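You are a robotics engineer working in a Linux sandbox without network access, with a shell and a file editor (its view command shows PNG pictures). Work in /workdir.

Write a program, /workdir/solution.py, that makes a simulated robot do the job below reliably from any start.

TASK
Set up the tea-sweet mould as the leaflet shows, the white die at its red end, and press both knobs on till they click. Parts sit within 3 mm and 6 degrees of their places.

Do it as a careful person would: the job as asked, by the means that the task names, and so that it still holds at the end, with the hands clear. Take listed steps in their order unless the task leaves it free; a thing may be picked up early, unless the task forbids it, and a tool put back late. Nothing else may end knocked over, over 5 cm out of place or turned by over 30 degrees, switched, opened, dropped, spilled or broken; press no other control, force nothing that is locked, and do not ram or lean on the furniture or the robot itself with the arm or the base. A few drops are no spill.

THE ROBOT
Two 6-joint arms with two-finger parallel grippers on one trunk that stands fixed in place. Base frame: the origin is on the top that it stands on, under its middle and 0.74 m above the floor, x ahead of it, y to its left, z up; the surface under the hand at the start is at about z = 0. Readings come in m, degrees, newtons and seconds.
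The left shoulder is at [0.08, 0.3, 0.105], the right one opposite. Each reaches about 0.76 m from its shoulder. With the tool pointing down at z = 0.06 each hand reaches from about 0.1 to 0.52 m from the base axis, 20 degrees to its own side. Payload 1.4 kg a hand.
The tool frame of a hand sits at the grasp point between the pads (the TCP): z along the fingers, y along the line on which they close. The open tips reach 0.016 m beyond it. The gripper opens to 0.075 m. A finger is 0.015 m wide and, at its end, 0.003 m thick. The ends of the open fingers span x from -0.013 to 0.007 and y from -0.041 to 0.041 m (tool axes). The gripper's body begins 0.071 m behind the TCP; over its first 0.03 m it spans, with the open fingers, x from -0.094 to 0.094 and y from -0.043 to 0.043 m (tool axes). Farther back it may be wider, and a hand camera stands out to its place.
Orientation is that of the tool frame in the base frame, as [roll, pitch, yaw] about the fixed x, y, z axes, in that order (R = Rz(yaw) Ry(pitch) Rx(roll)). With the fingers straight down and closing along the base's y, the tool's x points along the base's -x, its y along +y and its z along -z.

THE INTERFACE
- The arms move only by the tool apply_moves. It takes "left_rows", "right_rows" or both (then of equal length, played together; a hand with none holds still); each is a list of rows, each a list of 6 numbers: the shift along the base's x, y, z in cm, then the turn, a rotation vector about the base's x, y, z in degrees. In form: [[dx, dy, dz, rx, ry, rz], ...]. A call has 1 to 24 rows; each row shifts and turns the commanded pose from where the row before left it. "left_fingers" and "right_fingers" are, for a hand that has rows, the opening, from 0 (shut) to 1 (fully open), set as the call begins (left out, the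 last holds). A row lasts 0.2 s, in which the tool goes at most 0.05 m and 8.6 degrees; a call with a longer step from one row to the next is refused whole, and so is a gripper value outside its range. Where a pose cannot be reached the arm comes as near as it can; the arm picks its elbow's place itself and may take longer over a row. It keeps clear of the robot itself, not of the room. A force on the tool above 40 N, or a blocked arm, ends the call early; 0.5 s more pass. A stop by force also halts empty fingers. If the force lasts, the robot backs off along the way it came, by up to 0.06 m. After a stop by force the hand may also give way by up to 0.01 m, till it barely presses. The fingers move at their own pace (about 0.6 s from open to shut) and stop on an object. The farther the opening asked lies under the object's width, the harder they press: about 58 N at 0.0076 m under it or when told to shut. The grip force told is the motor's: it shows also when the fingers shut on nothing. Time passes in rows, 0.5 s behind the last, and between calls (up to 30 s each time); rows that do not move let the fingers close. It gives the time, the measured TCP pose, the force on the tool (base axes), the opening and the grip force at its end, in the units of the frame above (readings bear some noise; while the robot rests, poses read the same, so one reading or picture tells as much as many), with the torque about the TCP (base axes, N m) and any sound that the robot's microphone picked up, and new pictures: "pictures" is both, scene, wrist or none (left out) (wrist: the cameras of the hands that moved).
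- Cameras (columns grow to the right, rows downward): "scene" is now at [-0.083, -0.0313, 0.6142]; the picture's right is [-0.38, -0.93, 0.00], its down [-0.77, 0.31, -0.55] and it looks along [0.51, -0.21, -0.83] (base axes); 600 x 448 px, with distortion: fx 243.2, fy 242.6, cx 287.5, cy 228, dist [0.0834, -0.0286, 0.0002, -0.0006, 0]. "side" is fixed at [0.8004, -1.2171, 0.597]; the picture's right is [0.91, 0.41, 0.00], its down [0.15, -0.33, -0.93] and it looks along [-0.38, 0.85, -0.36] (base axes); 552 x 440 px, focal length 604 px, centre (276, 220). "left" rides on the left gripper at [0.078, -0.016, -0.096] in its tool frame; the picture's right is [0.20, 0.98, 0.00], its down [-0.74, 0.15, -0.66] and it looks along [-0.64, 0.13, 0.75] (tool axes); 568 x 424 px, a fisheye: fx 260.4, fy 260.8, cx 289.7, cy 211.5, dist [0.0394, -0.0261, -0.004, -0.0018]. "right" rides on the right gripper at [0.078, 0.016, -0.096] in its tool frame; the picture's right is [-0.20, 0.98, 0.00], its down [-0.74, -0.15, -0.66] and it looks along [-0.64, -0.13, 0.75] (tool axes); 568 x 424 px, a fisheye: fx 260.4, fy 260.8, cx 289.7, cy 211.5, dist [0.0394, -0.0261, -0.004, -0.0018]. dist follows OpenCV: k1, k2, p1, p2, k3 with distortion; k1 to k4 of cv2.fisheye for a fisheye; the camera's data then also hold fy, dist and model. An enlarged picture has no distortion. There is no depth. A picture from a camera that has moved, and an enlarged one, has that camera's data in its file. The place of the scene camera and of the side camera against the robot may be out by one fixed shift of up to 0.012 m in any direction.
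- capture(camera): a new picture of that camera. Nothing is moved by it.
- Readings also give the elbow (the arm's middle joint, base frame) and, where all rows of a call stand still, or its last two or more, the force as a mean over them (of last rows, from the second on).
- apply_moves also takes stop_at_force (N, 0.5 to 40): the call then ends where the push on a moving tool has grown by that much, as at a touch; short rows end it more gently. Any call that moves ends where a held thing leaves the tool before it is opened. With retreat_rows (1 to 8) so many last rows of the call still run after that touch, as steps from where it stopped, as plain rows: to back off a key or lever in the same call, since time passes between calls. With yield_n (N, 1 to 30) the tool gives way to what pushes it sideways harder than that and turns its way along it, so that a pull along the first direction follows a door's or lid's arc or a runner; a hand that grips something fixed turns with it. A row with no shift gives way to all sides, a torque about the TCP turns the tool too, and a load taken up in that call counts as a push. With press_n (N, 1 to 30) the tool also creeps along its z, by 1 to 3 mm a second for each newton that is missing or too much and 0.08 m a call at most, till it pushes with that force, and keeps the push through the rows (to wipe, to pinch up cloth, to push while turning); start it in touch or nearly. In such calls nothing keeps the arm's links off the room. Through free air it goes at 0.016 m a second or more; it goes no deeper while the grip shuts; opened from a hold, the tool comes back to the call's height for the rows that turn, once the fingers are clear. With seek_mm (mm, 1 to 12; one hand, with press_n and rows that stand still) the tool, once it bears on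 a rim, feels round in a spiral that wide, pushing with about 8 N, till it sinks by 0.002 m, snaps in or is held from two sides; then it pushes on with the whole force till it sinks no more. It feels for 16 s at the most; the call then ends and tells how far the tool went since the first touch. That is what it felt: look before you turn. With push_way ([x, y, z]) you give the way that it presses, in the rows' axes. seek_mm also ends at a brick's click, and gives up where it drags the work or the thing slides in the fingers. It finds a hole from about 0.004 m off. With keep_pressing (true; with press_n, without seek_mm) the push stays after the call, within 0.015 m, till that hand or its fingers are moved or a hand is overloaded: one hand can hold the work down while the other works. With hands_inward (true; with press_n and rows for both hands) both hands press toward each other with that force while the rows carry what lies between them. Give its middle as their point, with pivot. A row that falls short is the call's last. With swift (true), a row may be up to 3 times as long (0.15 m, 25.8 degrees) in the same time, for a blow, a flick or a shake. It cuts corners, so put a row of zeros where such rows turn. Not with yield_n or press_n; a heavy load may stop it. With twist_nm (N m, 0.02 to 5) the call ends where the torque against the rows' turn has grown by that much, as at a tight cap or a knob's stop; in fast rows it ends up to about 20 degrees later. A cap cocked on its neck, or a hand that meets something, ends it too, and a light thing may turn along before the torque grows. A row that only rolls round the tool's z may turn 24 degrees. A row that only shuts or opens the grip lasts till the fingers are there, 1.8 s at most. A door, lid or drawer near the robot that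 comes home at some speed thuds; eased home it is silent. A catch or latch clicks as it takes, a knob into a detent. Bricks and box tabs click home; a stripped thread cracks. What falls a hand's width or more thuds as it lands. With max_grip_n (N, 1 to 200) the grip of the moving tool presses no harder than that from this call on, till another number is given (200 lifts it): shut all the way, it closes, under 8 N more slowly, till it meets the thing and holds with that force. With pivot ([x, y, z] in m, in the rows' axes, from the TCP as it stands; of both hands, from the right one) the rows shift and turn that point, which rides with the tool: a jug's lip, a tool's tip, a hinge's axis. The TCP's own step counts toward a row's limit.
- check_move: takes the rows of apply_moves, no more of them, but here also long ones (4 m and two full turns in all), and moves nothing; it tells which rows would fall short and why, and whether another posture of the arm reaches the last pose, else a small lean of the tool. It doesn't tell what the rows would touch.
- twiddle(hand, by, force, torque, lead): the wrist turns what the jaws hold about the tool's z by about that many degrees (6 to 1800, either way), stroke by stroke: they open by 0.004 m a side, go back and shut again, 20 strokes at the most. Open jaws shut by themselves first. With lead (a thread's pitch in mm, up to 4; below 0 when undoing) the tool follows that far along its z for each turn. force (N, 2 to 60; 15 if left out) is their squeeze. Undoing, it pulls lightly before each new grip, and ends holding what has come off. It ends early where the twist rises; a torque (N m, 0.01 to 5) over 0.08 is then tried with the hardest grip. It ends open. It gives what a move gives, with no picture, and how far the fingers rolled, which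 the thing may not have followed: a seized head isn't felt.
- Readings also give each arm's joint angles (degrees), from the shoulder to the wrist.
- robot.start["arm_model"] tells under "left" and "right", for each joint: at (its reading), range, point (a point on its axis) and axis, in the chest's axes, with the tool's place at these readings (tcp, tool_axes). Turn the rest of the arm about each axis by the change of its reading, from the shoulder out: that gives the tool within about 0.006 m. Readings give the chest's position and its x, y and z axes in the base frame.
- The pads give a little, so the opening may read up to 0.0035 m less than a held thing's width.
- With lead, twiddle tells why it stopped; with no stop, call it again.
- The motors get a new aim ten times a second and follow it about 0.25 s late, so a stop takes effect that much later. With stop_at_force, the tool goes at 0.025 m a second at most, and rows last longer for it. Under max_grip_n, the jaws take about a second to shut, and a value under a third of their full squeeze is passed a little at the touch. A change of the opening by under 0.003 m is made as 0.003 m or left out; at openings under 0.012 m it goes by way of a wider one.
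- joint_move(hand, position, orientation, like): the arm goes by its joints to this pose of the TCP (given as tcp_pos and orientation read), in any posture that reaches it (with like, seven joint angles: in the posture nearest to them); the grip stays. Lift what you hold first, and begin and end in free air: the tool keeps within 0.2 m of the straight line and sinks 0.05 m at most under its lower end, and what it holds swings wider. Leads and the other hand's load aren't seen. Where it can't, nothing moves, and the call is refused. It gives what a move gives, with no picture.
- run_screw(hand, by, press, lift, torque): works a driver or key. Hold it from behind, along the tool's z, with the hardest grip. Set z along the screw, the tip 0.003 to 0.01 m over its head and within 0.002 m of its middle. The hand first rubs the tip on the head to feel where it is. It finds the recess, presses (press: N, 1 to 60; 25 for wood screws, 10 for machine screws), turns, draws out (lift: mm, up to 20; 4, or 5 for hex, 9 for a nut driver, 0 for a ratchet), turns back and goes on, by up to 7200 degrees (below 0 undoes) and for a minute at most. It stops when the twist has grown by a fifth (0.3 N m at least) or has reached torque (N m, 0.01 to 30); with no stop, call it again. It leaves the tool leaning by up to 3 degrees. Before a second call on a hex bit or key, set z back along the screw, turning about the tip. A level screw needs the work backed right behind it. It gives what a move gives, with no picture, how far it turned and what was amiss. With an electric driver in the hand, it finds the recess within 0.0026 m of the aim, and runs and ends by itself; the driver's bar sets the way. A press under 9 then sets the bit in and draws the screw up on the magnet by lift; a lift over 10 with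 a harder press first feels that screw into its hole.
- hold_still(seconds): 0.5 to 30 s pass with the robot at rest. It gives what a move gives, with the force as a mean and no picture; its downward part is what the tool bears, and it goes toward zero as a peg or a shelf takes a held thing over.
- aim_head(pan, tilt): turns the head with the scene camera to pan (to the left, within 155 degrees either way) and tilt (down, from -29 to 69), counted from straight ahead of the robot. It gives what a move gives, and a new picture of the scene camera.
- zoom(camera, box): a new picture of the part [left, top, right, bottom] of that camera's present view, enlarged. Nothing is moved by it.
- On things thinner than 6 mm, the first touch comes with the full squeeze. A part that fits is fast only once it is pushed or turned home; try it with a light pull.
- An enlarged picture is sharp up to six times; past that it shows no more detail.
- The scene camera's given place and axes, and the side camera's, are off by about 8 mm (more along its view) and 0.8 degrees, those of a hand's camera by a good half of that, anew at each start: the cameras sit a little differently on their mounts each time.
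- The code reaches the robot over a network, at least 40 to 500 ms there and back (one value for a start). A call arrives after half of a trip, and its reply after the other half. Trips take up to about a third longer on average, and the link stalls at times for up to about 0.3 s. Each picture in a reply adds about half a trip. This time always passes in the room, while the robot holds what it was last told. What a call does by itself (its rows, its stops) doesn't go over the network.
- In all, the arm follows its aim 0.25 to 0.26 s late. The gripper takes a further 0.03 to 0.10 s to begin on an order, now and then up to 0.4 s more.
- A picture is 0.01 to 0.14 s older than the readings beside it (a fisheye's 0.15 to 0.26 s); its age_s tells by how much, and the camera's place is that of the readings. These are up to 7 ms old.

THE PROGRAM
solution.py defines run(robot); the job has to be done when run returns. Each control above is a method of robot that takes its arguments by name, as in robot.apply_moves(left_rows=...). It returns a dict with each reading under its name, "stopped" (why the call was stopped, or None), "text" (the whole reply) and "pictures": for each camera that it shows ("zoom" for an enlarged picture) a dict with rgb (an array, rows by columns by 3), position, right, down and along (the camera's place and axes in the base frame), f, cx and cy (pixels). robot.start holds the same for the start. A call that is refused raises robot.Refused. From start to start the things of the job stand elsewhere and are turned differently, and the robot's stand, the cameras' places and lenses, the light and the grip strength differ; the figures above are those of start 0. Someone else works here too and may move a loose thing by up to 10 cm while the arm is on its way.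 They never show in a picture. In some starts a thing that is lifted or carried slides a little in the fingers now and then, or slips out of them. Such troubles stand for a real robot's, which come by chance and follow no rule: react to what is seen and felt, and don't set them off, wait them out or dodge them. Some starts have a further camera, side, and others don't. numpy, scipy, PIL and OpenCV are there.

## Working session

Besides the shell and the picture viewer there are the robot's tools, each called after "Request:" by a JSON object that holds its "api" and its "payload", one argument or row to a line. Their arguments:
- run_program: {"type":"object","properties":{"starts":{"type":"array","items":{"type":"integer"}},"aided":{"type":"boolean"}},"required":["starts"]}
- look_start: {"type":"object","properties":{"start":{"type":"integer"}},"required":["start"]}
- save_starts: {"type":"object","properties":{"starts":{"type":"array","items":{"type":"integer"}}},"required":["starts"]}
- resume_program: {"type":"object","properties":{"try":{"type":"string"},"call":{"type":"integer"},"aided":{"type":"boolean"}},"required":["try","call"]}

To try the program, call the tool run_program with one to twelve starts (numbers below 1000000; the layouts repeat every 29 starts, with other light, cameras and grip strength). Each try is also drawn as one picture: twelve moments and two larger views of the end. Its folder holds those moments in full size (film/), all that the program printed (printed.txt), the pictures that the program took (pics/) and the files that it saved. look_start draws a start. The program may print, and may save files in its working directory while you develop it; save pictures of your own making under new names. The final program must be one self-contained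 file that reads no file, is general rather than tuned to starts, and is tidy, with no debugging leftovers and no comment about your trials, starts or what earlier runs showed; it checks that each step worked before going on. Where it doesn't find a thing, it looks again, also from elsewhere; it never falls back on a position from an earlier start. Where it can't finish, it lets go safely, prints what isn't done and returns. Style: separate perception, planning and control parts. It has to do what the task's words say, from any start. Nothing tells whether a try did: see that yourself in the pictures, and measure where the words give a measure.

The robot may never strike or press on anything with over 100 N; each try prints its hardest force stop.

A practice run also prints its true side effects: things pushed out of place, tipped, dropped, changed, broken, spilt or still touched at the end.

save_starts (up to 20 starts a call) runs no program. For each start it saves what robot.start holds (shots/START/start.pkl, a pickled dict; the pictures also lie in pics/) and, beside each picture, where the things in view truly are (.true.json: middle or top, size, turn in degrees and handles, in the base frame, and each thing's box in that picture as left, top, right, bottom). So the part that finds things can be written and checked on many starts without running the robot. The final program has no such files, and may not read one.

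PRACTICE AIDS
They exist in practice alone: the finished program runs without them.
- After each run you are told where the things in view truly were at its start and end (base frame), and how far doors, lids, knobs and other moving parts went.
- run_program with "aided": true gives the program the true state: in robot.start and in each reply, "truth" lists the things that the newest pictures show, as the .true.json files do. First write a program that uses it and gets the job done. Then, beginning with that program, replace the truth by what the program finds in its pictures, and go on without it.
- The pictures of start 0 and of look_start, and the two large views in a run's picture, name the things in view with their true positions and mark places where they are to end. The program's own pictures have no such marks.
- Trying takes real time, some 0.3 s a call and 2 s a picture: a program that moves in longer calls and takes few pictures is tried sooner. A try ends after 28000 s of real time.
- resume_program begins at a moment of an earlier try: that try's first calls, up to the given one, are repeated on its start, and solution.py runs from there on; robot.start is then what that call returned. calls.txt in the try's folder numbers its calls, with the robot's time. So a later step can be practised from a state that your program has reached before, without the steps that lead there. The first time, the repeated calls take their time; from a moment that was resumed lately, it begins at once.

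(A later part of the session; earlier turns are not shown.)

```bash
cd /workdir; cat src/d_vision.py
```

```text
# =====================================================================================================
# Perception
# =====================================================================================================

# The shades of each colour against the table's: log(red / green), log(blue / green), their spread, and the
# range of log brightness. The further shades are those of shadow, sheen and mirrored wood.
COLOURS = {
    "white": [(0.06, -0.02, 0.03, -0.5, 0.8), (0.14, -0.08, 0.035, -0.8, -0.1)],
    "black": [(0.06, 0.04, 0.06, -4.0, -0.65), (0.2, -0.08, 0.06, -4.0, -1.4), (0.33, -0.25, 0.08, -4.0, -1.75)],
    "blue": [(-0.30, 0.46, 0.16, -1.8, 0.2)],
    "green": [(-0.28, -0.26, 0.11, -1.4, 0.3)],
    "pink": [(0.40, 0.09, 0.08, -0.6, 0.5), (0.5, 0.02, 0.06, -1.0, -0.3)],
    "yellow": [(0.20, -0.95, 0.15, -1.2, 0.4)],
    "rosewood": [(0.56, -0.19, 0.09, -2.5, -0.8), (0.7, -0.42, 0.09, -2.6, -1.5), (0.42, -0.08, 0.05, -1.4, -0.7),
                 (0.31, -0.03, 0.04, -1.0, -0.5), (0.22, 0.0, 0.035, -0.7, -0.1)],
    "table": [(0.0, 0.0, 0.028, -0.7, 0.3)],
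    "tray wood": [(0.35, -0.30, 0.05, -1.6, -0.55), (0.26, -0.2, 0.04, -1.1, -0.4)],
    "mould wood": [(0.34, -0.44, 0.06, -1.3, 0.3)],
    "light wood": [(0.22, -0.37, 0.06, -1.1, 0.4)],
    "red": [(1.1, -0.05, 0.25, -0.9, 0.2)],
}
PART_COLOURS = (*DIE_ORDER, "rosewood")


class View:
    """One picture, with the camera's pose T in the base frame."""

    def __init__(self, picture, T=None):
        self.T = camera_pose(picture) if T is None else T
        self.focal = np.array([picture["f"], picture.get("fy", picture["f"])])
        self.centre = np.array([picture["cx"], picture["cy"]]) - 0.5
        self.model, self.dist = picture.get("model"), picture.get("dist")
        self.image = cv2.GaussianBlur(picture["rgb"].astype(np.float32), (0, 0), 0.7) + 4
        self.size = np.array(self.image.shape[1::-1])
        self.blind = cv2.dilate((self.image.max(2) < 14).astype(np.uint8), np.ones((15, 15))) * (self.model == "fisheye")
        self.hidden = self.blind.copy()
        self.table = None
        self._odds, self._shares = None, {}

    @property
    def eye(self):
        return self.T[:3, 3]

    def project(self, points):
        x, y, z = np.moveaxis(apply(inv(self.T), points), -1, 0)
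        k = self.dist
        if self.model == "fisheye":
            r = np.hypot(x, y) + 1e-12
            angle = np.arctan2(r, z)
            scale = angle * np.polyval([*k[::-1], 1], np.minimum(angle, 1.3) ** 2) / r
        else:
            scale = 1 / np.maximum(z, 2e-3)
            if self.model == "radial":
                scale *= np.polyval([k[1], k[0], 1], np.minimum((x * x + y * y) * scale ** 2, 2.0))
        return np.stack([x * scale, y * scale], -1) * self.focal + self.centre

    def rays(self, pixels):
        flat = (np.asarray(pixels, float) - self.centre) / self.focal
        seen = np.linalg.norm(flat, axis=-1, keepdims=True) + 1e-12
        true, k = seen, self.dist
        for _ in range(6 if self.model else 0):
            terms = [*k[::-1], 1] if self.model == "fisheye" else [k[1], k[0], 1]
            true = seen / np.polyval(terms, np.minimum(true, 1.3) ** 2)
        angle = true if self.model == "fisheye" else np.arctan(true)
        return np.concatenate([flat / seen * np.sin(angle), np.cos(angle)], -1) @ self.T[:3, :3].T

    def on_plane(self, pixels, z):
        rays = self.rays(pixels)
        return self.eye + rays * ((z - self.eye[2]) / np.minimum(rays[..., 2:], -1e-3))

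    def lookup(self, image, pixels):
        x, y = np.moveaxis(np.clip(np.rint(pixels), 0, self.size - 1).astype(int), -1, 0)
        return image[y, x]

    def shows(self, pixels):
        return ((pixels > 3) & (pixels < self.size - 4)).all(-1) & (self.lookup(self.hidden, pixels) == 0)

    def hide(self, bodies):
        """Marks what these convex bodies cover, instead of what was marked before."""
        covered = np.zeros_like(self.blind)
        for vertices in bodies:
            if ((vertices - self.eye) @ self.T[:3, 2]).max() > 0.02:
                polygon = self.project(outline(vertices, self.eye, 60)[0])
                cv2.fillPoly(covered, [np.clip(polygon, -2e4, 2e4).round().astype(np.int32)], 1)
        self.hidden = self.blind | cv2.dilate(covered, np.ones((2 * int(self.focal[0] / 200) + 3,) * 2))

    def tints(self):
        red, green, blue = np.moveaxis(cv2.GaussianBlur(self.image, (0, 0), 0.6), -1, 0)
        return np.log(np.dstack([red / green, blue / green, (red + green + blue) / 3]))

    def balance(self, known=None):
        """Takes the table's colour as the reference for all others; `known` is from this camera's last picture."""
        grid = np.stack(np.meshgrid(np.arange(0.1, 0.55, 0.005), np.arange(-0.6, 0.35, 0.005), 0.0), -1).reshape(-1, 3)
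        pixels = self.project(grid)
        tints = self.lookup(self.tints(), pixels[self.shows(pixels)])
        self.table = np.array([-0.07, -0.01, 5.0]) if known is None else known
        for width in (0.2, 0.08, 0.04) if known is None else (0.04,):
            near = (np.linalg.norm(tints[:, :2] - self.table[:2], axis=1) < width) & (tints[:, 2] > self.table[2] - 0.8)
            if near.sum() > 150:
                self.table = np.r_[np.median(tints[near, :2], axis=0), np.percentile(tints[near, 2], 65)]
        return self.table

    def share(self, colour):
        """For each pixel, from 0 to 1, how surely it has this colour."""
        if self._odds is None:
            a, b, light = np.moveaxis(self.tints() - self.table.astype(np.float32), -1, 0)

            def odds(a0, b0, spread, darkest, lightest):
                miss = ((a - a0) ** 2 + (b - b0) ** 2) / spread ** 2 + ((light - np.clip(light, darkest, lightest)) / 0.1) ** 2
                return np.square(np.square(6 / (6 + miss)))

            self._odds = {name: np.max([odds(*shade) for shade in shades], axis=0) for name, shades in COLOURS.items()}
        if colour not in self._shares:
            rivals = sum(odds * (0.3 if name in PART_COLOURS and colour in PART_COLOURS else 1)
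                         for name, odds in self._odds.items() if name != colour)
            self._shares[colour] = self._odds[colour] / (self._odds[colour] + rivals + 0.002)
        return self._shares[colour]


def project_edges(view, T, shape):
    """The shape's edge points that the view shows: base-frame points, pixels and outward normals in the picture."""
    points, tangents = shape.edges(apply(inv(T), view.eye))
    points = apply(T, points)
    pixels = view.project(points)
    along = unit(view.project(points + tangents @ T[:3, :3].T * 1e-4) - pixels)
    shown = view.shows(pixels)
    return points[shown], pixels[shown], np.c_[along[:, 1], -along[:, 0]][shown]


def find_edges(view, pixels, normals, reach, colour):
    """How far along each normal the picture's edge lies, and how clear it is. With a colour, that has to end there."""
    steps = np.arange(-np.ceil(reach) - 3, np.ceil(reach) + 3.1, 0.5)

    def profile(image):
        lines = [(pixels + side * normals[:, ::-1] * (1, -1))[:, None] + steps[:, None] * normals[:, None]
                 for side in (-1.2, 0, 1.2)]
        return sum(cv2.remap(image, at.astype(np.float32), None, cv2.INTER_LINEAR, borderMode=cv2.BORDER_REPLICATE)
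                   for at in lines) / 3

    values = profile(view.image)
    slope = np.linalg.norm(values[:, 2:] - values[:, :-2], axis=2)
    before, here, after = slope[:, 4:-6], slope[:, 5:-5], slope[:, 6:-4]
    clear = np.minimum(here / (values[:, 6:-6].mean(2) + 30) / 0.1, 1) * ((here >= before) & (here > after))
    if colour:
        share = profile(view.share(colour))
        inner, outer = share[:, :-12] + share[:, 2:-10], share[:, 12:] + share[:, 10:-2]
        clear = clear * np.clip((inner - outer) * 0.7 + 0.3, 0.15, 1)
    best = (clear * (1 + 0.002 * here) * np.exp(-0.5 * (steps[6:-6] / reach) ** 2)).argmax(1)
    a, b, c, clear = (column[np.arange(len(best)), best] for column in (before, here, after, clear))
    return steps[6:-6][best] + 0.25 * np.clip((a - c) / (a - 2 * b + c - 1e-6), -2, 2), clear


@dataclass
class Fit:
    T: np.ndarray
    information: np.ndarray     # about a shift and a turn of the shape's origin, in base axes
    matched: int                # edge points that lie on an edge of the picture
    shown: int

    @property
    def quality(self):
        return self.matched / (self.shown + 15)

    def good(self, least, share):
        return self.matched >= max(least, share * self.shown)


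def fit_pose(shape, views, start, spread, prior=None, axes=None, reaches=(7, 5, 3, 2, 1.2, 0.8, 0.8)):
    """Moves a shape until its edges lie on the pictures' edges.

    `spread` tells how far it may be from `prior`: three shifts and three turns, along and about the
    frame `axes` (base axes at the shape's origin, if left out). `reaches` are search ranges in mm.
    """
    T, prior = start, start if prior is None else prior
    axes = pose(p=prior[:3, 3]) if axes is None else axes
    stiffness = np.diag(np.asarray(spread, float) ** -2)
    for reach in reaches:
        rows, misses, weights, scales = [np.zeros((0, 6))], [[]], [[]], [[]]
        for view in views:
            points, pixels, normals = project_edges(view, T, shape)
            if len(points) == 0:
                continue
            slopes = np.stack([((view.project(points + step) - pixels) * normals).sum(1) for step in np.eye(3) * 1e-5], 1) / 1e-5
            span = np.clip(reach * MM * np.median(np.linalg.norm(slopes, axis=1)), 2, 30)
            miss, clear = find_edges(view, pixels, normals, span, shape.colour if shape.solid_colour and reach >= 2 else None)
            rows.append(np.c_[slopes, np.cross(points - axes[:3, 3], slopes)] @ np.kron(np.eye(2), axes[:3, :3]))
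            misses.append(miss), weights.append(clear * (clear > 0.08)), scales.append(np.full(len(miss), span / 3.5))
        J, miss, weight, scale = np.vstack(rows), *map(np.concatenate, (misses, weights, scales))
        offset, step = untwist(inv(axes) @ T @ inv(prior) @ axes), np.zeros(6)
        for widen in (3, 2, 1, 1, 1):
            w = weight / (1 + ((miss - J @ step) / (scale * widen)) ** 2) / np.maximum(scale * 2, 0.8) ** 2
            step = np.linalg.solve(J.T * w @ J + stiffness, J.T * w @ miss - stiffness @ offset)
        T = axes @ twist(step) @ inv(axes) @ T
    to_base = np.kron(np.eye(2), axes[:3, :3])
    to_base[:3, 3:] = np.cross(axes[:3, :3].T, T[:3, 3] - axes[:3, 3]).T
    J = J @ np.linalg.inv(to_base)
    matched = (abs(miss - J @ to_base @ step) < 1.6 * scale) & (weight > 0.15)
    return Fit(T, J.T * w @ J, int(matched.sum()), len(miss))


def turned_guesses(shape, view, T, span, count=4):
    """The likeliest poses of a shape if the camera looks up to `span` degrees off its given direction."""
    points, _, normals = project_edges(view, T, shape)
    if len(points) < 20:
        return [T]
    light = np.log(view.image + 30)
    across, down = cv2.Sobel(light, -1, 1, 0) / 8, cv2.Sobel(light, -1, 0, 1) / 8
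    slopes = [np.linalg.norm(across * np.cos(a) + down * np.sin(a), axis=2) for a in np.arange(8) * np.pi / 8]
    evidence = np.dstack([cv2.GaussianBlur(np.minimum(slope, 0.06), (0, 0), view.focal[0] / 130) for slope in slopes])
    evidence = (evidence - 0.7 * evidence.mean(2, keepdims=True)) * (view.hidden == 0)[..., None]
    bins = np.rint(np.arctan2(normals[:, 1], normals[:, 0]) / np.pi * 8).astype(int) % 8
    pans, rolls = np.arange(-span, span + 0.1, 0.7), np.arange(-span, span + 0.1, 1.5)
    turns = np.radians(list(itertools.product(pans, pans, rolls)))
    moves = [view.T @ pose(rot(turn)) @ inv(view.T) for turn in turns]
    scores = np.array([view.lookup(evidence, view.project(apply(move, points)))[np.arange(len(bins)), bins].mean()
                       for move in moves])
    guesses = []
    for _ in range(count):
        best = scores.argmax()
        guesses.append(moves[best] @ T)
        scores[np.linalg.norm(turns - turns[best], axis=1) < 3 * DEG] = -1
    return guesses


def colour_match(kind, view, T, shifts=np.zeros((1, 3))):
    """For the part at each shift of T, up to 1: how well its colour fills its outline and ends there."""
    share = view.share(kind.colour)
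    means = []
    for probes, least in zip(kind.probes(apply(inv(T), view.eye)), (0.75, 0.6)):
        pixels = view.project(apply(T, probes) + shifts[:, None])
        shown = view.shows(pixels)
        means.append((view.lookup(share, pixels) * shown).sum(1) / np.maximum(shown.sum(1), least * len(probes)))
    return means[0] * (1 - means[1]) ** 1.5


def search(kind, view, allowed, floor=TRAY_FLOOR / 2, rests=(np.eye(3),)):
    """Poses in which the part may rest in this picture, with their scores. `allowed` picks the places to try."""
    mask = ((view.share(kind.colour) > 0.5) & (view.hidden == 0)).astype(np.uint8)
    count, labels, stats, _ = cv2.connectedComponentsWithStats(cv2.morphologyEx(mask, cv2.MORPH_OPEN, np.ones((2, 2))))
    size = np.ptp(kind.solid.vertices, axis=0)
    pitch, yaw_step = (3 * MM, 15 * DEG) if kind.round else (4 * MM, 6 * DEG) if kind is STICK else (10 * MM, 4 * DEG)
    found = []
    for label in np.flatnonzero(stats[1:, 4] > 25) + 1:
        pixels = np.argwhere(labels == label)[:, ::-1]
        for rest in rests:
            height = floor + kind.depth(rest)
            if kind is LEAFLET:
                spots = view.on_plane(pixels, 0.02) * (1, 1, 0)
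            else:
                spots = view.on_plane(pixels, height)
            spots = np.unique(np.round(spots[allowed(spots), :2] / pitch), axis=0) * pitch
            if len(spots) * pitch ** 2 < 0.3 * size[0] * size[1]:
                continue
            spots = spots[::len(spots) // 1500 + 1]
            middle = spots.mean(0)
            shifts = np.c_[spots - middle, np.zeros(len(spots))]
            spin = 1e-9 if kind.round and rest[2, 2] > 0.5 else 2 * np.pi if kind is LEAFLET else np.pi
            poses = [flat_pose(*middle, height, yaw) @ pose(rest) for yaw in np.arange(0, spin, yaw_step)]
            scores = np.array([colour_match(kind, view, T, shifts) for T in poses])
            for _ in range(2):
                turn, spot = np.unravel_index(scores.argmax(), scores.shape)
                if scores[turn, spot] > 0.25:
                    found.append((scores[turn, spot], shifted(poses[turn], shifts[spot])))
                scores[:, np.linalg.norm(shifts - shifts[spot], axis=1) < size[1] * 1.3] = 0
    return sorted(found, key=lambda hit: -hit[0])
```

```bash
cd /workdir; cat src/e_eyes.py
```

```text
@dataclass
class Sighting:
    """A fitted shape as a camera saw it, for the calibration."""
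    q: np.ndarray
    T: np.ndarray
    weights: np.ndarray

    @classmethod
    def of(cls, q, view, fit, shift_noise, turn_noise):
        axes = np.kron(np.eye(2), fit.T[:3, :3])
        spread = np.linalg.inv(axes.T @ fit.information @ axes + np.eye(6)) + np.diag(spreads(shift_noise, turn_noise) ** 2)
        return cls(q, inv(view.T) @ fit.T, np.linalg.cholesky(np.linalg.inv(spread)).T)

    def miss(self, T):
        return self.weights @ untwist(inv(self.T) @ T)


def spreads(mm, degrees):
    return np.r_[np.ones(3) * mm * MM, np.ones(3) * degrees * DEG]


MOUNT_SPREAD = spreads((3, 3, 5), 0.45)
SCENE_SPREAD = spreads((9, 9, 12), 0.8)
JOINT_SPREAD = np.radians((1.2, 1.2, 2, 4, 2, 3))
FROM_HEAD = spreads((20, 20, 0.5), (0.3, 0.3, 12))      # how freely a resting part is fitted
FROM_HAND = spreads((20, 20, 4), (0.7, 0.7, 12))
FAR_REACHES = (10, 7, 5, 3, 2, 1.2, 0.8, 0.8)


def calibrate(model, moulds, fingers, guess, guess_spread):
    """Sets the model's joint offsets and mount error so that they explain the sightings. Gives the mould's pose."""

    def adopt(x):
        model.offsets, model.mount_error = x[:6] * JOINT_SPREAD, twist(x[6:12] * MOUNT_SPREAD)
        along, across, yaw = x[12:] * guess_spread
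        return guess @ flat_pose(along, across, 0, yaw)

    def misses(x):
        mould = adopt(x)
        tool = inv(model.given_mount @ model.mount_error)
        return np.concatenate([x] + [seen.miss(inv(model.camera(seen.q)) @ mould) for seen in moulds]
                              + [seen.miss(tool) for seen in fingers])

    start = least_squares(misses, np.zeros(15), xtol=1e-4).x
    return adopt(least_squares(misses, start, loss="soft_l1", f_scale=2, xtol=1e-4).x)


@dataclass
class Find:
    score: float
    T: np.ndarray


def grounded(kind, view, T):
    """The pose moved along the line of sight until the part stands on the table, or else in a tray."""
    beside = view.project(apply(T, kind.probes(apply(inv(T), view.eye))[1]))
    shown = view.shows(beside)
    on_table = kind is BOARD or view.lookup(view.share("table"), beside[shown]).sum() > 0.35 * shown.sum()
    height = kind.depth(T) + (0.0 if on_table else TRAY_FLOOR)
    return pose(T[:3, :3], view.eye + (T[:3, 3] - view.eye) * (height - view.eye[2]) / (T[2, 3] - view.eye[2]))


def refine(kind, views, T, spread):
    """Fits a part that rests near T, and rates the result."""
    fit = (fit_plank if kind is BOARD else fit_pose)(kind, views, T, spread)
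    colour = max(colour_match(kind, view, fit.T)[0] for view in views)
    return Find(np.sqrt(colour * fit.matched / max(fit.shown, 50)), fit.T)


def distinct(finds, kind):
    """The best of each group of finds that lie in one place, best first."""
    kept = []
    for find in sorted(finds, key=lambda find: -find.score):
        if all(kind.solid.distance(apply(inv(other.T) @ find.T, kind.skin * 0.6)).min() > 0 for other in kept):
            kept.append(find)
    return kept


def best_fit(shape, views, starts, spread, prior, axes=None, reaches=FAR_REACHES):
    return max((fit_pose(shape, views, start, spread, prior, axes, reaches) for start in starts), key=lambda fit: fit.quality)


def fit_plank(plank, views, guess, spread, axes=None, starts=None):
    """Fits the mould or the board. Their holes repeat, so a poor fit is tried again one hole further."""
    fit = best_fit(plank, views, starts or [guess], spread, guess, axes)
    if fit.good(100, 0.93):
        return fit
    return best_fit(plank, views, [fit.T @ flat_pose(x * MM, 0) for x in (0, -42, -21, 21, 42)], spread, guess, axes)


def fit_leaflet(view, T):
    return levelled(fit_pose(LEAFLET, [view], T, spreads((40, 40, 3), (0.5, 0.5, 8)), reaches=(30, 25, 20, 14, 10, 7, 5)).T)


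class Eyes:
    """Takes the pictures and keeps the world up to date."""

    GOOD = 0.6

    def __init__(self, robot, world):
        self.robot, self.world = robot, world
        self.tints = {}
        self.scene_error = np.eye(4)
        self.table = self.bare = None
        self.ready = False      # whether the head's camera is registered

    # ----- pictures -----

    def picture(self, camera, T=None, bodies=()):
        picture = self.robot.capture(camera=camera)["pictures"][camera]
        view = View(picture, camera_pose(picture) @ self.scene_error if T is None else T)
        view.hide(bodies)
        self.tints[camera] = view.balance(self.tints.get(camera))
        return view

    def enlarged(self, camera, view, points):
        pixels = view.project(points)
        middle, half = (pixels.max(0) + pixels.min(0)) / 2, np.maximum(np.ptp(pixels, axis=0) / 2, 45)
        middle = np.clip(middle, 45, view.size - 45)
        box = np.r_[np.maximum(middle - half, 0), np.minimum(middle + half, view.size)]
        zoom = View(self.robot.zoom(camera=camera, box=[int(side) for side in box])["pictures"]["zoom"], view.T)
        zoom.table = view.table
        return zoom

    @staticmethod
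    def hand_bodies(arm, sides=(-1, 1)):
        return [apply(arm.tool, body) for body in Hand(arm.opening).bodies(sides)]

    def hand_view(self, arm):
        return self.picture(arm.hand, arm.model.camera(arm.q), self.hand_bodies(arm))

    def hand_views(self, arm, points):
        """The hand camera's picture, and the part of it around these points enlarged."""
        view = self.hand_view(arm)
        return [view, self.enlarged(arm.hand, view, points)]

    def in_front(self, view, T, but=()):
        """The bodies of the known things that may hide something at T."""
        bodies = [body for part in self.world.parts if part not in but for body in part.bodies()
                  if part.kind is not BOARD and gap(part.T, view.T) < gap(T, view.T)]
        return bodies + [apply(self.world.leaflet, LEAFLET.solid.vertices)]

    # ----- the head's camera -----

    def find_table(self, view):
        """Outlines the table, and notes where it is bare."""
        grid = np.stack(np.meshgrid(np.arange(-0.1, 1.0, 0.005), np.arange(-0.9, 0.9, 0.005), 0.0), -1)[:, :, 0]
        pixels = view.project(grid)
        bare = ((view.lookup(view.share("table"), pixels) > 0.4) & view.shows(pixels)).astype(np.uint8)
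        _, labels, stats, _ = cv2.connectedComponentsWithStats(cv2.morphologyEx(bare, cv2.MORPH_OPEN, np.ones((7, 7))))
        self.table = ConvexHull(grid[labels == stats[1:, 4].argmax() + 1][:, :2]).equations
        self.bare = grid[cv2.distanceTransform(cv2.morphologyEx(bare, cv2.MORPH_CLOSE, np.ones((2, 2))), cv2.DIST_L2, 3) > 8]

    def on_table(self, points):
        return (points[:, :2] @ self.table[:, :2].T + self.table[:, 2]).max(1) < 15 * MM

    def hiding_places(self):
        """Places all over the table, those first around which the head's camera sees the least bare table."""
        grid = np.array(list(itertools.product(np.arange(0.1, 0.9, 0.12), np.arange(-0.76, 0.8, 0.12), [0.0])))
        grid = grid[self.on_table(grid)]
        return sorted(grid, key=lambda place: (np.linalg.norm(self.bare - place, axis=1) < 0.08).sum())

    def find_fixtures(self):
        """Finds the mould and the leaflet in the head's picture."""
        view = self.picture("scene")
        self.find_table(view)
        moulds, leaflets = (search(kind, view, self.on_table, 0.0) for kind in (MOULD, LEAFLET))
        if not moulds or not leaflets:
            return False
        T = moulds[0][1]
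        band = np.array([(x, y, MOULD_TOP) for x in range(150, 220, 4) for y in (-20, 0, 20)]) * MM
        reds = [view.lookup(view.share("red"), view.project(apply(T, band * (end, 1, 1)))).sum() for end in (-1, 1)]
        T = T @ flat_pose(0, 0, 0, np.pi * np.argmax(reds))
        mould = fit_plank(MOULD, [view], T, spreads((30, 30, 8), (1, 1, 5)))
        self.world.move_mould(mould.T)
        self.world.leaflet = fit_leaflet(view, leaflets[0][1])
        dbg("fixtures", [view], [(MOULD, mould.T), (LEAFLET, self.world.leaflet)], mould.matched, mould.shown, reds) #DBG
        return max(reds) > 2 and mould.good(100, 0.4)

    def register_scene(self):
        """Corrects the head camera's place, so that it sees the mould where the hand's camera did."""
        view = self.picture("scene")
        mould = self.world.mould
        zoom = self.enlarged("scene", view, apply(mould, MOULD.solid.vertices * 1.25))
        starts = turned_guesses(MOULD, view, mould, 3) + [mould]
        fit = fit_plank(MOULD, [zoom], mould, SCENE_SPREAD, view.T, starts)
        dbg("register", [zoom], [(MOULD, fit.T)], fit.matched, fit.shown, untwist(inv(view.T) @ mould @ inv(fit.T) @ view.T) * S6) #DBG
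        if fit.good(150, 0.7):
            self.scene_error = self.scene_error @ inv(view.T) @ mould @ inv(fit.T) @ view.T
        self.ready = True

    def find_mould_again(self, wide):
        """Follows the mould if it has been moved."""
        old, assembly = self.world.mould, self.world.assembly()
        zoom = self.enlarged("scene", wide, apply(old, MOULD.solid.vertices * 1.5))
        fit = fit_plank(assembly, [zoom], old, FROM_HEAD)
        if not fit.good(150, 0.75):
            hits = [T @ flat_pose(0, 0, 0, np.pi * (T[:3, 0] @ old[:3, 0] < 0))
                    for kind in (MOULD, BOARD) for _, T in search(kind, wide, self.on_table, 0.0)[:2]]
            fit = fit_plank(assembly, [zoom], old, FROM_HEAD * (3, 3, 1, 1, 1, 1), starts=[fit.T, *map(levelled, hits)])
        dbg("mould again", [zoom], [(assembly, fit.T)], fit.matched, fit.shown, untwist(inv(old) @ fit.T) * S6) #DBG
        if fit.good(150, 0.6) and np.linalg.norm(untwist(inv(old) @ fit.T) / spreads(5, 1.5)) > 1:
            self.world.move_mould(fit.T)

    def survey(self):
        """Looks over the table from the head for the loose parts whose places are unknown."""
        wide = self.picture("scene")
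        self.find_table(wide)
        self.find_mould_again(wide)
        self.world.leaflet = fit_leaflet(wide, self.world.leaflet)
        corners = np.array(list(itertools.product((-0.2, 0.2), (-0.2, 0.2), (0.0, 0.04))))
        tiles = [self.enlarged("scene", wide, corners + (x, y, 0)) for x in (0.26, 0.6) for y in (-0.45, -0.12, 0.2)]
        self.find_missing(lambda kind: [wide] if kind is BOARD else tiles, FROM_HEAD)
        dbg("survey", tiles, [(p.kind, p.T) for p in self.world.parts if p.T is not None] + [(LEAFLET, self.world.leaflet)]) #DBG

    def find_missing(self, views_for, spread, bodies=()):
        for kind in (BOARD, STICK, KNOB, *DIES):
            missing = [part for part in self.world.loose(kind) if part.T is None]
            if missing:
                finds = self.finds(kind, views_for(kind), self.on_table, spread, bodies)
                dbg("finds " + kind.name, [], [], [(round(f.score, 2), *(f.T[:3, 3] * 1000).round().tolist(), round(f.T[2, 2])) for f in finds[:3]]) #DBG
                for part, find in zip(missing, finds):
                    if find.score > self.GOOD:
                        part.T = self.at_rest(kind, find.T)

    def finds(self, kind, views, allowed, spread, bodies=(), but=()):
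        """Parts of this kind in these pictures, other than the known ones."""
        known = [body for part in self.world.parts if part not in but and part.kind.colour == kind.colour
                 for body in part.bodies()]
        finds = []
        for view in views:
            view.hide([*bodies, *known, apply(self.world.leaflet, LEAFLET.solid.vertices)])
            for floor in self.world.floors():
                hits = search(kind, view, lambda points: allowed(points) & (self.world.floor_at(points) == floor),
                              floor or TRAY_FLOOR / 2, kind.rests)
                finds += [refine(kind, [view], T if floor else grounded(kind, view, T), spread) for _, T in hits[:6]]
        for find in finds:
            find.score -= 0.06 * (find.T[2, 2] < 0.5)
        return distinct(finds, kind)

    # ----- the hands' cameras -----

    def sight_mould(self, arm, moulds, fingers):
        """Adds what this hand's camera now shows of the mould and of the fingers to the calibration's lists."""
        view, assembly = self.hand_view(arm), self.world.assembly()
        guess, spread = self.world.mould, spreads((20, 20, 15), 5)
        fit = fit_plank(assembly, [view], guess, spread, view.T)
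        if not fit.good(100, 0.85):
            fit = fit_plank(assembly, [view], guess, spread, view.T, turned_guesses(MOULD, view, guess, 11, 6))
        dbg("calibration", [view], [(assembly, fit.T)], fit.matched, fit.shown, untwist(inv(guess) @ fit.T) * S6) #DBG
        if fit.good(100, 0.78):
            moulds.append(Sighting.of(arm.q, view, fit, 1.0, 0.2))
        view.hide([])
        fit = fit_pose(Hand(arm.opening), [view], arm.tool, MOUNT_SPREAD, axes=view.T)
        if fit.good(60, 0.7):
            fingers.append(Sighting.of(arm.q, view, fit, 0.4, 0.3))

    def look_around(self, arm):
        """Looks from the hand for the loose parts whose places are unknown."""
        view = self.hand_view(arm)
        self.find_missing(lambda kind: [view], FROM_HAND, self.hand_bodies(arm))
        dbg("around", [view], [(p.kind, p.T) for p in self.world.loose() if p.T is not None]) #DBG

    def look_at(self, arm, part):
        """Measures a loose part, and its neighbours, from the hand. Tells whether it is there."""
        view, hand, kind = self.hand_view(arm), self.hand_bodies(arm), part.kind
        place = part.T[:3, 3]
        for other in self.world.loose():
            if other is part or other.T is not None and np.linalg.norm(other.T[:3, 3] - place) < 0.16:
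                self.track(view, hand, other, other is part)
        if part.T is None:
            dbg("lost " + kind.name, [view], []) #DBG
            return False
        views = [view, self.enlarged(arm.hand, view, apply(part.T, kind.solid.vertices * 1.3))]
        for each in views:
            each.hide(hand + self.in_front(view, part.T, [part]))
        find = refine(kind, views, part.T, FROM_HAND)
        if find.score < 0.7:
            others = [refine(kind, views, T, FROM_HAND) for T in self.other_rests(part, views[1])]
            find = max([find] + others, key=lambda find: find.score + 0.08 * find.T[2, 2])
        part.T = self.at_rest(kind, find.T) if find.score > 0.4 else None
        dbg("look " + kind.name, views, [(kind, find.T)], find.score, find.T[:3, 3] * 1000, (find.T[:3, 3] - place) * 1000, round(find.T[2, 2], 2)) #DBG
        return part.T is not None

    @staticmethod
    def other_rests(part, view):
        """The likeliest pose of the part if it rests otherwise than is thought."""
        def near(points):
            return np.linalg.norm(points[:, :2] - part.T[:2, 3], axis=1) < 20 * MM

        floor = part.T[2, 3] - part.kind.depth(part.T)
        others = [rest for rest in part.kind.rests if abs(rest[2, 2] - part.T[2, 2]) > 0.5]
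        return [T for _, T in search(part.kind, view, near, floor, others)[:1]]

    @staticmethod
    def at_rest(kind, T):
        rest = min(kind.rests, key=lambda rest: abs(rest[2, 2] - T[2, 2]))
        return flat_pose(*T[:3, 3], yaw_of(T)) @ pose(rest)

    def track(self, view, hand, part, needed):
        """Follows a loose part in this view, also if it has been moved."""
        def near(points):
            return np.linalg.norm(points[:, :2] - last[:2, 3], axis=1) < 0.15

        view.hide(hand + self.in_front(view, part.T, [part]))
        if not needed and view.shows(view.project(apply(part.T, part.kind.skin))).mean() < 0.9:
            return
        last, find = part.T, refine(part.kind, [view], part.T, FROM_HAND)
        if find.score < 0.7:
            finds = self.finds(part.kind, [view], near, FROM_HAND, hand, [part])
            dbg("track " + part.kind.name, [], [], find.score, [(round(f.score, 2), round(gap(f.T, last) * 1000)) for f in finds[:2]]) #DBG
            find = max([find] + finds, key=lambda find: find.score - 0.5 * gap(find.T, last))
        if find.score > self.GOOD - 0.1 * needed:
            part.T = self.at_rest(part.kind, find.T)
        elif needed:
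            part.T = None

    def fit_load(self, arm, views):
        """Measures how the held part sits in the fingers."""
        kind, hold = arm.load.part.kind, arm.load.hold
        camera_side = arm.model.given_mount[1, 3]
        for view in views:
            view.hide(self.hand_bodies(arm, [np.sign(camera_side)] if abs(camera_side) > kind.width / 2 else []))
        fit = fit_pose(kind, views, arm.held, spreads((3, 0.6, 3), (0.6, 2, 0.6)), axes=arm.tool, reaches=FAR_REACHES[2:])
        if not fit.good(60, 0.8):
            slides = itertools.product((-6 * MM, 0, 6 * MM), (0, 6 * MM, 12 * MM), (-12 * DEG, 0, 12 * DEG))
            starts = [arm.tool @ pose(rot(Y * turn), (x, 0, z)) @ inv(hold) for x, z, turn in slides]
            slid = best_fit(kind, views, starts, spreads((10, 0.6, 10), (1, 15, 1)), arm.held, arm.tool, FAR_REACHES[1:])
            dbg("slid?", [], [], (fit.matched, fit.shown), (slid.matched, slid.shown), untwist(inv(arm.tool) @ slid.T @ hold) * S6) #DBG
            fit = slid if slid.quality > fit.quality + 0.06 else fit
        return fit

    def fit_mould(self, arm, views, guess, spread, bodies):
        """Measures the mould as this hand's camera sees it; `bodies` hide some of it."""
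        assembly, axes = self.world.assembly(), pose(p=arm.tool[:3, 3])
        for view in views:
            view.hide(self.hand_bodies(arm) + bodies)
        fit = fit_pose(assembly, views, guess, spread, axes=axes, reaches=FAR_REACHES[2:])
        if not fit.good(0, 0.75):
            moved = fit_plank(assembly, views, guess, spreads((15, 15, 4), (1, 1, 4)), axes)
            dbg("mould moved?", [], [], (fit.matched, fit.shown), (moved.matched, moved.shown), untwist(inv(guess) @ moved.T) * S6) #DBG
            fit = moved if moved.quality > fit.quality + 0.08 else fit
        return fit

    def inspect(self, arm, mould, spread):
        """Measures the held part and the mould in the same pictures. Gives the mould's fit."""
        kind = arm.load.part.kind
        around = np.array(list(itertools.product((-0.03, 0.03), (-0.03, 0.03), (-0.035, 0.02))))
        views = self.hand_views(arm, arm.held[:3, 3] + around)
        load = self.fit_load(arm, views)
        base = self.fit_mould(arm, views, mould, spread, [apply(load.T, kind.solid.vertices)])
        dbg("inspect " + kind.name, views, [(self.world.assembly(), base.T), (kind, load.T)], (load.matched, load.shown), untwist(inv(arm.tool) @ load.T @ arm.load.hold) * S6, (base.matched, base.shown), untwist(inv(mould) @ base.T) * S6, unhide=True) #DBG
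        if not load.good(40, 0.4):
            raise Mishap(f"the {kind.name} cannot be made out in the fingers")
        arm.load.hold = inv(load.T) @ arm.tool
        return base

    def check(self, arm, kind, seat, mould):
        """Measures a part that should lie at `seat` in the mould's frame. Gives its pose there, or None."""
        views = self.hand_views(arm, apply(mould @ seat, kind.solid.vertices * 1.6))
        base = self.fit_mould(arm, views, mould, spreads(3, 1), [apply(mould @ seat, kind.solid.vertices)])
        for view in views:
            view.hide(self.hand_bodies(arm))
        shape = Group([(kind, np.eye(4))], [(other, inv(seat) @ T) for other, T in self.world.assembly().pieces])
        T = base.T @ seat
        fit = fit_pose(shape, views, T, spreads(1.5, 1), reaches=FAR_REACHES[3:])
        if not fit.good(40, 0.8):
            starts = [T @ flat_pose(x * MM, 0, z * MM) for x in (-5, 0, 5) for z in (0, 5, 10)]
            other = best_fit(shape, views, starts, spreads(6, 6), T, reaches=FAR_REACHES[1:])
            dbg("misplaced?", [], [], (fit.matched, fit.shown), (other.matched, other.shown), untwist(inv(T) @ other.T) * S6) #DBG
            fit = other if other.quality > fit.quality + 0.1 else fit
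        dbg("check " + kind.name, views, [(self.world.assembly(), base.T), (shape, fit.T)], (fit.matched, fit.shown), (base.matched, base.shown), untwist(inv(T) @ fit.T) * S6, colour_match(kind, views[1], fit.T), unhide=True) #DBG
        if base.good(100, 0.7):
            self.world.move_mould(base.T)
        return inv(base.T) @ fit.T if fit.good(40, 0.45) else None
```

```bash
cd /workdir; cat src/f_planner.py src/g_arm.py
```

```text
# =====================================================================================================
# Planning
# =====================================================================================================

TRAVEL_HEIGHT = 0.105       # of the lowest point of the hand and its load
MAST = Cylinder((42, 0), (42, 700))
ARM_FOOT = Cylinder((52, 0), (52, 150))


def hand_attitude(heading, tilt=0.0, lean=0.0):
    """The hand points down and its camera looks towards `heading`; `tilt` lifts the fingers that way."""
    return rot(UP * heading) @ rot(X * lean) @ rot(Y * (np.pi - tilt))


def holds(kind):
    """The ways to hold a part: a cost, and the tool's pose in the part's frame."""
    if kind is STICK:
        tip_height, places, tilts = 9.5, (19, 27, -32, -45), (0, 10, 20, 30, 38, 45, -15)
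    elif kind is BOARD:
        tip_height, places, tilts = 5, (0,), (0, 10, 20, -10)
    else:
        tip_height, places, tilts = 5.5 if kind is KNOB else 15, (0,), (0, 10, 20, 30, 38, 45, -12, -25, -35, -45)
    for place, tilt in itertools.product(places, tilts):
        R = hand_attitude(0.0, tilt * DEG)
        height = tip_height * MM - kind.depth(np.eye(3)) - (Hand.TIP @ R[2]).min()
        yield (tilt / 25) ** 2 + (place / 40) ** 2, pose(R, (place * MM - 10 * MM * R[0, 2], 0, height))


def wide_opening(kind):
    return min(kind.width + 22 * MM, MAX_OPENING)


def loose_opening(kind):
    return kind.width + 7 * MM


@dataclass
class Transfer:
    cost: float
    arm: object
    hold: np.ndarray        # the tool's pose in the part's frame
    pick: np.ndarray        # the tool's pose at the part
    spot: np.ndarray        # where the part is set down for another grip; None if it goes to its seat


class Planner:
    def __init__(self, world, arms):
        self.world, self.arms = world, arms

    # ----- clearance and reach -----

    def obstacles(self, but=None):
        """Solids with their poses and the room that their uncertain places call for."""
        world = self.world
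        found = [(MOULD.solid, world.mould, 0.0)] + [(PEG.solid, world.mould @ flat_pose(at * MM, 0), 0.0) for at in PEGS]
        found += [(part.kind.solid, part.T, 2 * MM * (part.seat is None)) for part in world.parts
                  if part.T is not None and part is not but]
        found += [(LEAFLET.solid, world.leaflet, 8 * MM), (MAST, np.eye(4), 12 * MM)]
        return found + [(ARM_FOOT, pose(p=arm.model.kinematics.foot), 12 * MM) for arm in self.arms]

    @staticmethod
    def clearance(points, obstacles):
        low, high = points.min(0) - 0.05, points.max(0) + 0.05
        least = 0.05
        for solid, T, room in obstacles:
            corners = apply(T, solid.vertices)
            if (corners.max(0) > low).all() and (corners.min(0) < high).all():
                least = min(least, solid.distance(apply(inv(T), points)).min() - room)
        return least

    @staticmethod
    def strain(model, T):
        """Grows as the joints near their limits, and is infinite where the pose cannot be reached."""
        q = model.joints(T)
        slack = model.kinematics.slack(q)
        return np.exp(-slack / (12 * DEG)).sum() * 2 + (q[5] / (150 * DEG)) ** 2 if slack.min() > 2.5 * DEG else np.inf

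    def best_pose(self, arm, options, opening, but, floor=0.0, rise=0.02, nearby=0.0):
        """The best of these tool poses, which the hand comes down to, and its cost."""
        skin, obstacles = Hand(opening).skin(), self.obstacles(but)
        costs = [max(self.strain(arm.model, shifted(T, UP * z)) for z in (0, rise))
                 + nearby * np.linalg.norm(rotvec(inv(arm.tool) @ T)) for T in options]
        best = (np.inf, None)
        for i in np.argsort(costs):
            if costs[i] >= best[0]:
                break
            points = apply(options[i], skin)
            if points[:, 2].min() < floor + 3 * MM or points[-len(Hand.BODY_SKIN):, 2].min() < floor + 10 * MM:
                continue
            room = self.clearance(np.vstack([points + UP * z for z in (0, 0.015, 0.035, 0.06)]), obstacles)
            cost = costs[i] + np.exp(-room / (5 * MM)) * 3
            if room > 1.5 * MM and cost < best[0]:
                best = (cost, options[i])
        return best

    # ----- grips -----

    def placing(self, arm, kind, hold, goal, entry):
        """The cost and the tool pose for bringing a held part to `goal`."""
        options = [goal @ turn @ hold for turn in kind.turns]
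        return self.best_pose(arm, options, loose_opening(kind), None, rise=entry + 0.02)

    def picking(self, arm, part, hold, nearby=0.0):
        options = [part.T @ turn @ hold for turn in part.kind.turns]
        floor = min(part.T[2, 3] - part.kind.depth(part.T), 2 * TRAY_FLOOR)
        return self.best_pose(arm, options, wide_opening(part.kind), part, floor, nearby=nearby)

    def transfer(self, part, step, spots, last=None):
        """The best way to bring a part to its seat: in one go, or by way of one of the bare `spots`."""
        kind, goal, start = part.kind, self.world.mould @ step.seat, part.T
        picks = [(arm, hold, cost, *self.picking(arm, part, hold, 1.5 * (last is not None and arm is last.arm)))
                 for arm in self.arms for cost, hold in holds(kind)]
        picks = [Transfer(cost + more - 0.6 * (last is not None and arm is last.arm and np.allclose(hold, last.hold)),
                          arm, hold, T, None) for arm, hold, cost, more, T in picks if T is not None]
        part.T = None
        plans = [Transfer(pick.cost + self.placing(pick.arm, kind, pick.hold, goal, step.entry)[0],
                          pick.arm, pick.hold, pick.pick, None) for pick in picks]
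        if picks and min(plan.cost for plan in plans) > 5:
            first = min(picks, key=lambda pick: pick.cost)
            cost, spot = self.stopover(first.arm, kind, first.hold, spots, step)
            if spot is not None and gap(spot, start) > 0.05 or start[2, 2] < 0.5:
                plans.append(Transfer(first.cost + cost + 2, first.arm, first.hold, first.pick, spot))
        part.T = start
        best = min(plans, key=lambda plan: plan.cost, default=None)
        return best if best and np.isfinite(best.cost) else None

    def free_spots(self, kind, spots, arms):
        """A few poses of the part on bare table, at a handy distance from these arms."""
        feet = np.array([arm.model.kinematics.foot for arm in arms])
        awkward = ((np.linalg.norm(spots[:, None] - feet, axis=2) - 0.33) ** 2).sum(1)
        obstacles, found = self.obstacles(), []
        for spot in spots[np.argsort(awkward)][::7]:
            if len(found) >= 10:
                break
            if all(np.linalg.norm(spot[:2] - T[:2, 3]) > 0.03 for T in found):
                radial = np.arctan2(*(spot - feet[-1])[1::-1])
                for yaw in (yaw_of(self.world.mould),) if kind is BOARD else (radial,):
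                    T = flat_pose(*spot[:2], kind.depth(np.eye(3)), yaw)
                    if self.clearance(apply(T, kind.skin), obstacles) > (0.015 if kind is BOARD else 0.03):
                        found.append(T)
        return found

    def stopover(self, arm, kind, hold, spots, step):
        """A bare place where this arm can set the part down, and from where it is best brought to its seat."""
        upright = next(holds(kind))[1]
        goal = self.world.mould @ step.seat
        taker = min(self.arms, key=lambda each: min(cost + self.placing(each, kind, other, goal, step.entry)[0]
                                                    for cost, other in holds(kind)))
        options = [(self.placing(arm, kind, hold, T, 0.0)[0] + self.placing(taker, kind, upright, T, 0.0)[0], T)
                   for T in self.free_spots(kind, spots, (arm, taker))]
        return min(options, key=lambda option: option[0], default=(np.inf, None))

    def lay_by(self, arm, spots):
        """A bare place where the arm can set down what it holds."""
        kind, hold = arm.load.part.kind, arm.load.hold
        return min(self.free_spots(kind, spots, [arm]), key=lambda T: self.placing(arm, kind, hold, T, 0.0)[0] + 3 * gap(T, arm.tool))

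    # ----- ways -----

    def route(self, arm, goal):
        """Joint angles that lead up, over and down to the joint angles `goal`."""
        model, skin, obstacles = arm.model, Hand(arm.opening).skin(), self.obstacles()
        if arm.load:
            skin = np.vstack([skin, apply(inv(arm.load.hold), arm.load.part.kind.skin)])

        def rise(q, height):
            T = model.tool(q)
            lift = height - apply(T, skin)[:, 2].min()
            return [q] + [model.nearest_joints(shifted(T, UP * z)) for z in np.linspace(0, lift, max(int(lift / 0.015) + 2, 1))[1:]]

        def drawn_in(q):
            return np.r_[q[0], 5 * DEG, 100 * DEG, 68 * DEG, np.pi / 2, q[5]]

        best = (-np.inf, None)
        for height, draw_in in itertools.product((TRAVEL_HEIGHT, TRAVEL_HEIGHT + 0.04), ((), (0,), (1,), (0, 1))):
            up, down = rise(arm.q, height), rise(goal, height)[::-1]
            over = between([up[-1], *(drawn_in((up[-1], down[0])[end]) for end in draw_in), down[0]], 6 * DEG)
            rooms = [self.clearance(apply(model.tool(q), skin), obstacles) for q in over]
            spare = min(rooms) - min(rooms[0], rooms[-1], 15 * MM)
            if spare > best[0]:
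                best = (spare, up + over + down)
            if spare > -MM:
                break
        return best[1]

    def viewpoints(self, arm):
        """Joint angles from which the hand's camera sees the mould, the best first, then ever more different ones."""
        model, mould, skin, obstacles = arm.model, self.world.mould, Hand(MAX_OPENING).skin(), self.obstacles()
        marks = apply(mould, line((-190, 0, MOULD_TOP), (190, 0, MOULD_TOP), 20)[0])
        options = []
        for along, turn, (tilt, lean, z) in itertools.product(np.arange(-0.24, 0.2, 0.06), (-75, -40, 0, 40, 75), (
                (0, 0, 0.14), (10, 10, 0.17), (10, -10, 0.15), (25, 0, 0.16), (-12, 0, 0.14))):
            place = apply(mould, (along, 0, z))
            radial = np.arctan2(*(place - model.kinematics.foot)[1::-1])
            T = pose(rot(UP * radial) @ rot(-Y * tilt * DEG) @ hand_attitude(turn * DEG, 0, lean * DEG), place)
            x, y, depth = apply(inv(T @ model.given_mount), marks).T
            seen = ((np.hypot(x, y) < 1.3 * depth) & (-0.75 * depth < y) & (y < 0.1 * depth) & (depth < 0.3)).sum()
            if seen >= 11 and self.strain(model, T) < 3 and self.clearance(apply(T, skin), obstacles) > 0.035:
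                options.append((seen, model.joints(T)))
        chosen = [max(options, key=lambda option: option[0] - abs(option[1][5]))[1]] if options else []
        while 0 < len(chosen) < min(len(options), 10):
            chosen.append(max(options, key=lambda option: min(
                np.linalg.norm((option[1] - q) * (1.5, 1, 1, 1, 2, 0.6)) for q in chosen))[1])
        return chosen

    def lookouts(self, places):
        """For each of these places on the table that a hand's camera can look down at: the arm and its joint angles."""
        obstacles, skin = self.obstacles(), Hand(MAX_OPENING).skin()
        for place in places:
            options = []
            for arm, heading, tilt in itertools.product(self.arms, np.radians(np.arange(0, 360, 30)), (0, 25 * DEG)):
                ahead = rot(UP * heading) @ X * (0.02 + 0.3 * tilt)
                T = pose(hand_attitude(heading, tilt), place - ahead + UP * 0.135)
                options.append((self.strain(arm.model, T) + 3 * tilt, arm, T))
            for strain, arm, T in sorted(options, key=lambda option: option[0]):
                if strain < 5 and self.clearance(apply(T, skin), obstacles) > 0.015:
                    yield arm, arm.model.joints(T)
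                    break

    @staticmethod
    def parking(arm):
        foot = arm.model.kinematics.foot
        side = np.sign(foot[1])
        return arm.model.joints(pose(hand_attitude(side * 70 * DEG), foot + (0.09, side * 0.25, 0.15)))


def between(postures, step):
    """The postures, with more between them so that no joint moves farther than `step` at a time."""
    path = [postures[0]]
    for a, b in zip(postures, postures[1:]):
        path += list(np.linspace(a, b, int(np.ceil(abs(b - a).max() / step)) + 1)[1:])
    return path
# =====================================================================================================
# Control
# =====================================================================================================

class Arm:
    """Moves one arm to true poses, and keeps its readings. A move that is stopped raises a Mishap."""

    ROWS = 24
    SHAKE = np.radians((0.8, 1.1, -1.0, 0.8, 0.9, 0.9))

    def __init__(self, robot, hand):
        self.robot, self.hand = robot, hand
        self.model = ArmModel(robot.start, hand)
        self.take(robot.start)
        self.command = self.model.read_pose(robot.start)
        self.adrift = True          # the robot's aim may differ from `command`
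        self.bias = np.zeros(6)     # what the joints sag
        self.load = None

    def take(self, reply):
        self.reply = reply
        self.q = self.model.kinematics.inverse(self.model.read_pose(reply))
        self.opening = reply[self.hand + "_gripper_width"]

    @property
    def tool(self):
        return self.model.tool(self.q)

    @property
    def held(self):
        return self.tool @ inv(self.load.hold)

    def grips(self, kind):
        return abs(self.opening - kind.width + 1.2 * MM) < 3 * MM and self.reply[self.hand + "_gripper_force"] > 10

    def accept(self, reply, aim_known=True):
        self.take(reply)
        if reply["stopped"] or not aim_known:
            self.command, self.adrift = self.model.read_pose(reply), True
        dbg_reply(self, reply) #DBG
        if reply["stopped"]:
            raise Mishap(f"the {self.hand} arm was stopped: {reply['stopped']}")

    def call(self, rows, **options):
        rows = {self.hand + "_rows": np.asarray(rows, float).tolist()}
        self.accept(self.robot.apply_moves(**rows, **options), "press_n" not in options)

    def swing(self, q):
        """Lets the robot find its own way to a posture, in free air."""
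        T = self.model.kinematics.forward(q)
        reply = self.robot.joint_move(hand=self.hand, position=T[:3, 3].tolist(), orientation=to_euler(T).tolist(),
                                      like=np.degrees(np.insert(q, 2, 0)).tolist())
        self.command, self.adrift = T, False
        self.accept(reply)

    def play(self, postures):
        """Commands one posture per row."""
        for i in range(0, len(postures), self.ROWS):
            poses = [self.command, *map(self.model.kinematics.forward, postures[i:i + self.ROWS])]
            self.command = poses[-1]
            self.call([np.r_[(B[:3, 3] - A[:3, 3]) * 100, np.degrees(rotvec(B @ inv(A)))] for A, B in zip(poses, poses[1:])])

    def follow(self, path, pace=0.028):
        """Goes along a path of postures, at most `pace` metres a row."""
        path = np.array(between([self.model.kinematics.inverse(self.command), *(q + self.bias for q in path)], 3 * DEG))
        poses = [self.model.kinematics.forward(q) for q in path]
        lengths = [max(gap(a, b), np.linalg.norm(rotvec(inv(a) @ b)) * 0.25, 1e-9) for a, b in zip(poses, poses[1:])]
        run = np.r_[0, np.cumsum(lengths)]
        marks = np.linspace(0, run[-1], int(np.ceil(run[-1] / pace)) + 1)[1:]
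        self.play([*np.stack([np.interp(marks, run, joint) for joint in path.T], -1), path[-1], path[-1]])

    def straight(self, T, pace=0.012):
        """Goes to a true tool pose in a straight line."""
        start = self.tool
        turn, shift = rotvec(T @ inv(start)), T[:3, 3] - start[:3, 3]
        shares = np.linspace(0, 1, int(np.linalg.norm(shift) / 0.01) + 2)[1:]
        self.follow([self.model.nearest_joints(pose(rot(turn * s) @ start[:3, :3], start[:3, 3] + shift * s))
                     for s in shares], pace)

    def plumb(self, T, height, step=1.3 * MM, linger=4, shake=(0.8, 0.5)):
        """Goes along the vertical through the tool pose T to this height above it, and gives the height reached.

        The joints are shaken a little on the way, which frees them from their friction.
        """
        start = self.tool[2, 3] - T[2, 3]
        heights = np.r_[np.linspace(start, height, int(abs(height - start) / step) + 2)[1:], [height] * linger]
        postures = [self.model.nearest_joints(shifted(T, UP * z)) + self.bias for z in heights]
        sizes = np.linspace(*shake, len(heights)) * (-1) ** np.arange(len(heights))
        self.play([q + self.SHAKE * size for q, size in zip(postures, sizes)] + postures[-1:] * 2)
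        return self.tool[2, 3] - T[2, 3]

    def settle(self, T, tolerance, tries=2):
        """Comes to rest within `tolerance` of a true tool pose in free air, from above."""
        if self.adrift:
            self.swing(self.model.kinematics.inverse(self.command))
        goal, over = self.model.nearest_joints(T), shifted(T, UP * max(self.tool[2, 3] - T[2, 3], 0))
        if gap(self.tool, over) > 8 * MM or np.linalg.norm(rotvec(inv(T) @ self.tool)) > 3 * DEG:
            self.straight(over)
        for _ in range(tries):
            self.plumb(T, 0.0, 5 * MM, 15, (1.0, 0.2))
            dbg("settle", [], [], (self.tool[:3, 3] - T[:3, 3]) * 1000, np.degrees(self.q - goal), np.degrees(self.bias)) #DBG
            if abs(goal - self.q).max() > 1.8 * DEG:
                self.bias, self.adrift = np.zeros(6), True
                raise Mishap(f"something holds the {self.hand} hand back")
            self.bias = np.clip(self.bias + 0.5 * (goal - self.q), -DEG, DEG)
            if gap(self.tool, T) < tolerance:
                break

    def relax(self):
        """Stops pushing on whatever the hand touches."""
        self.play([self.q + self.bias] * 2)

    def grip(self, opening):
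        self.call(np.zeros((4, 6)), **{self.hand + "_fingers": float(np.clip(opening / MAX_OPENING, 0, 1))})

    def press(self, force, rows, **options):
        """Pushes straight down with this force."""
        self.call(np.zeros((rows, 6)), press_n=force, push_way=[0, 0, -1], **options)
```

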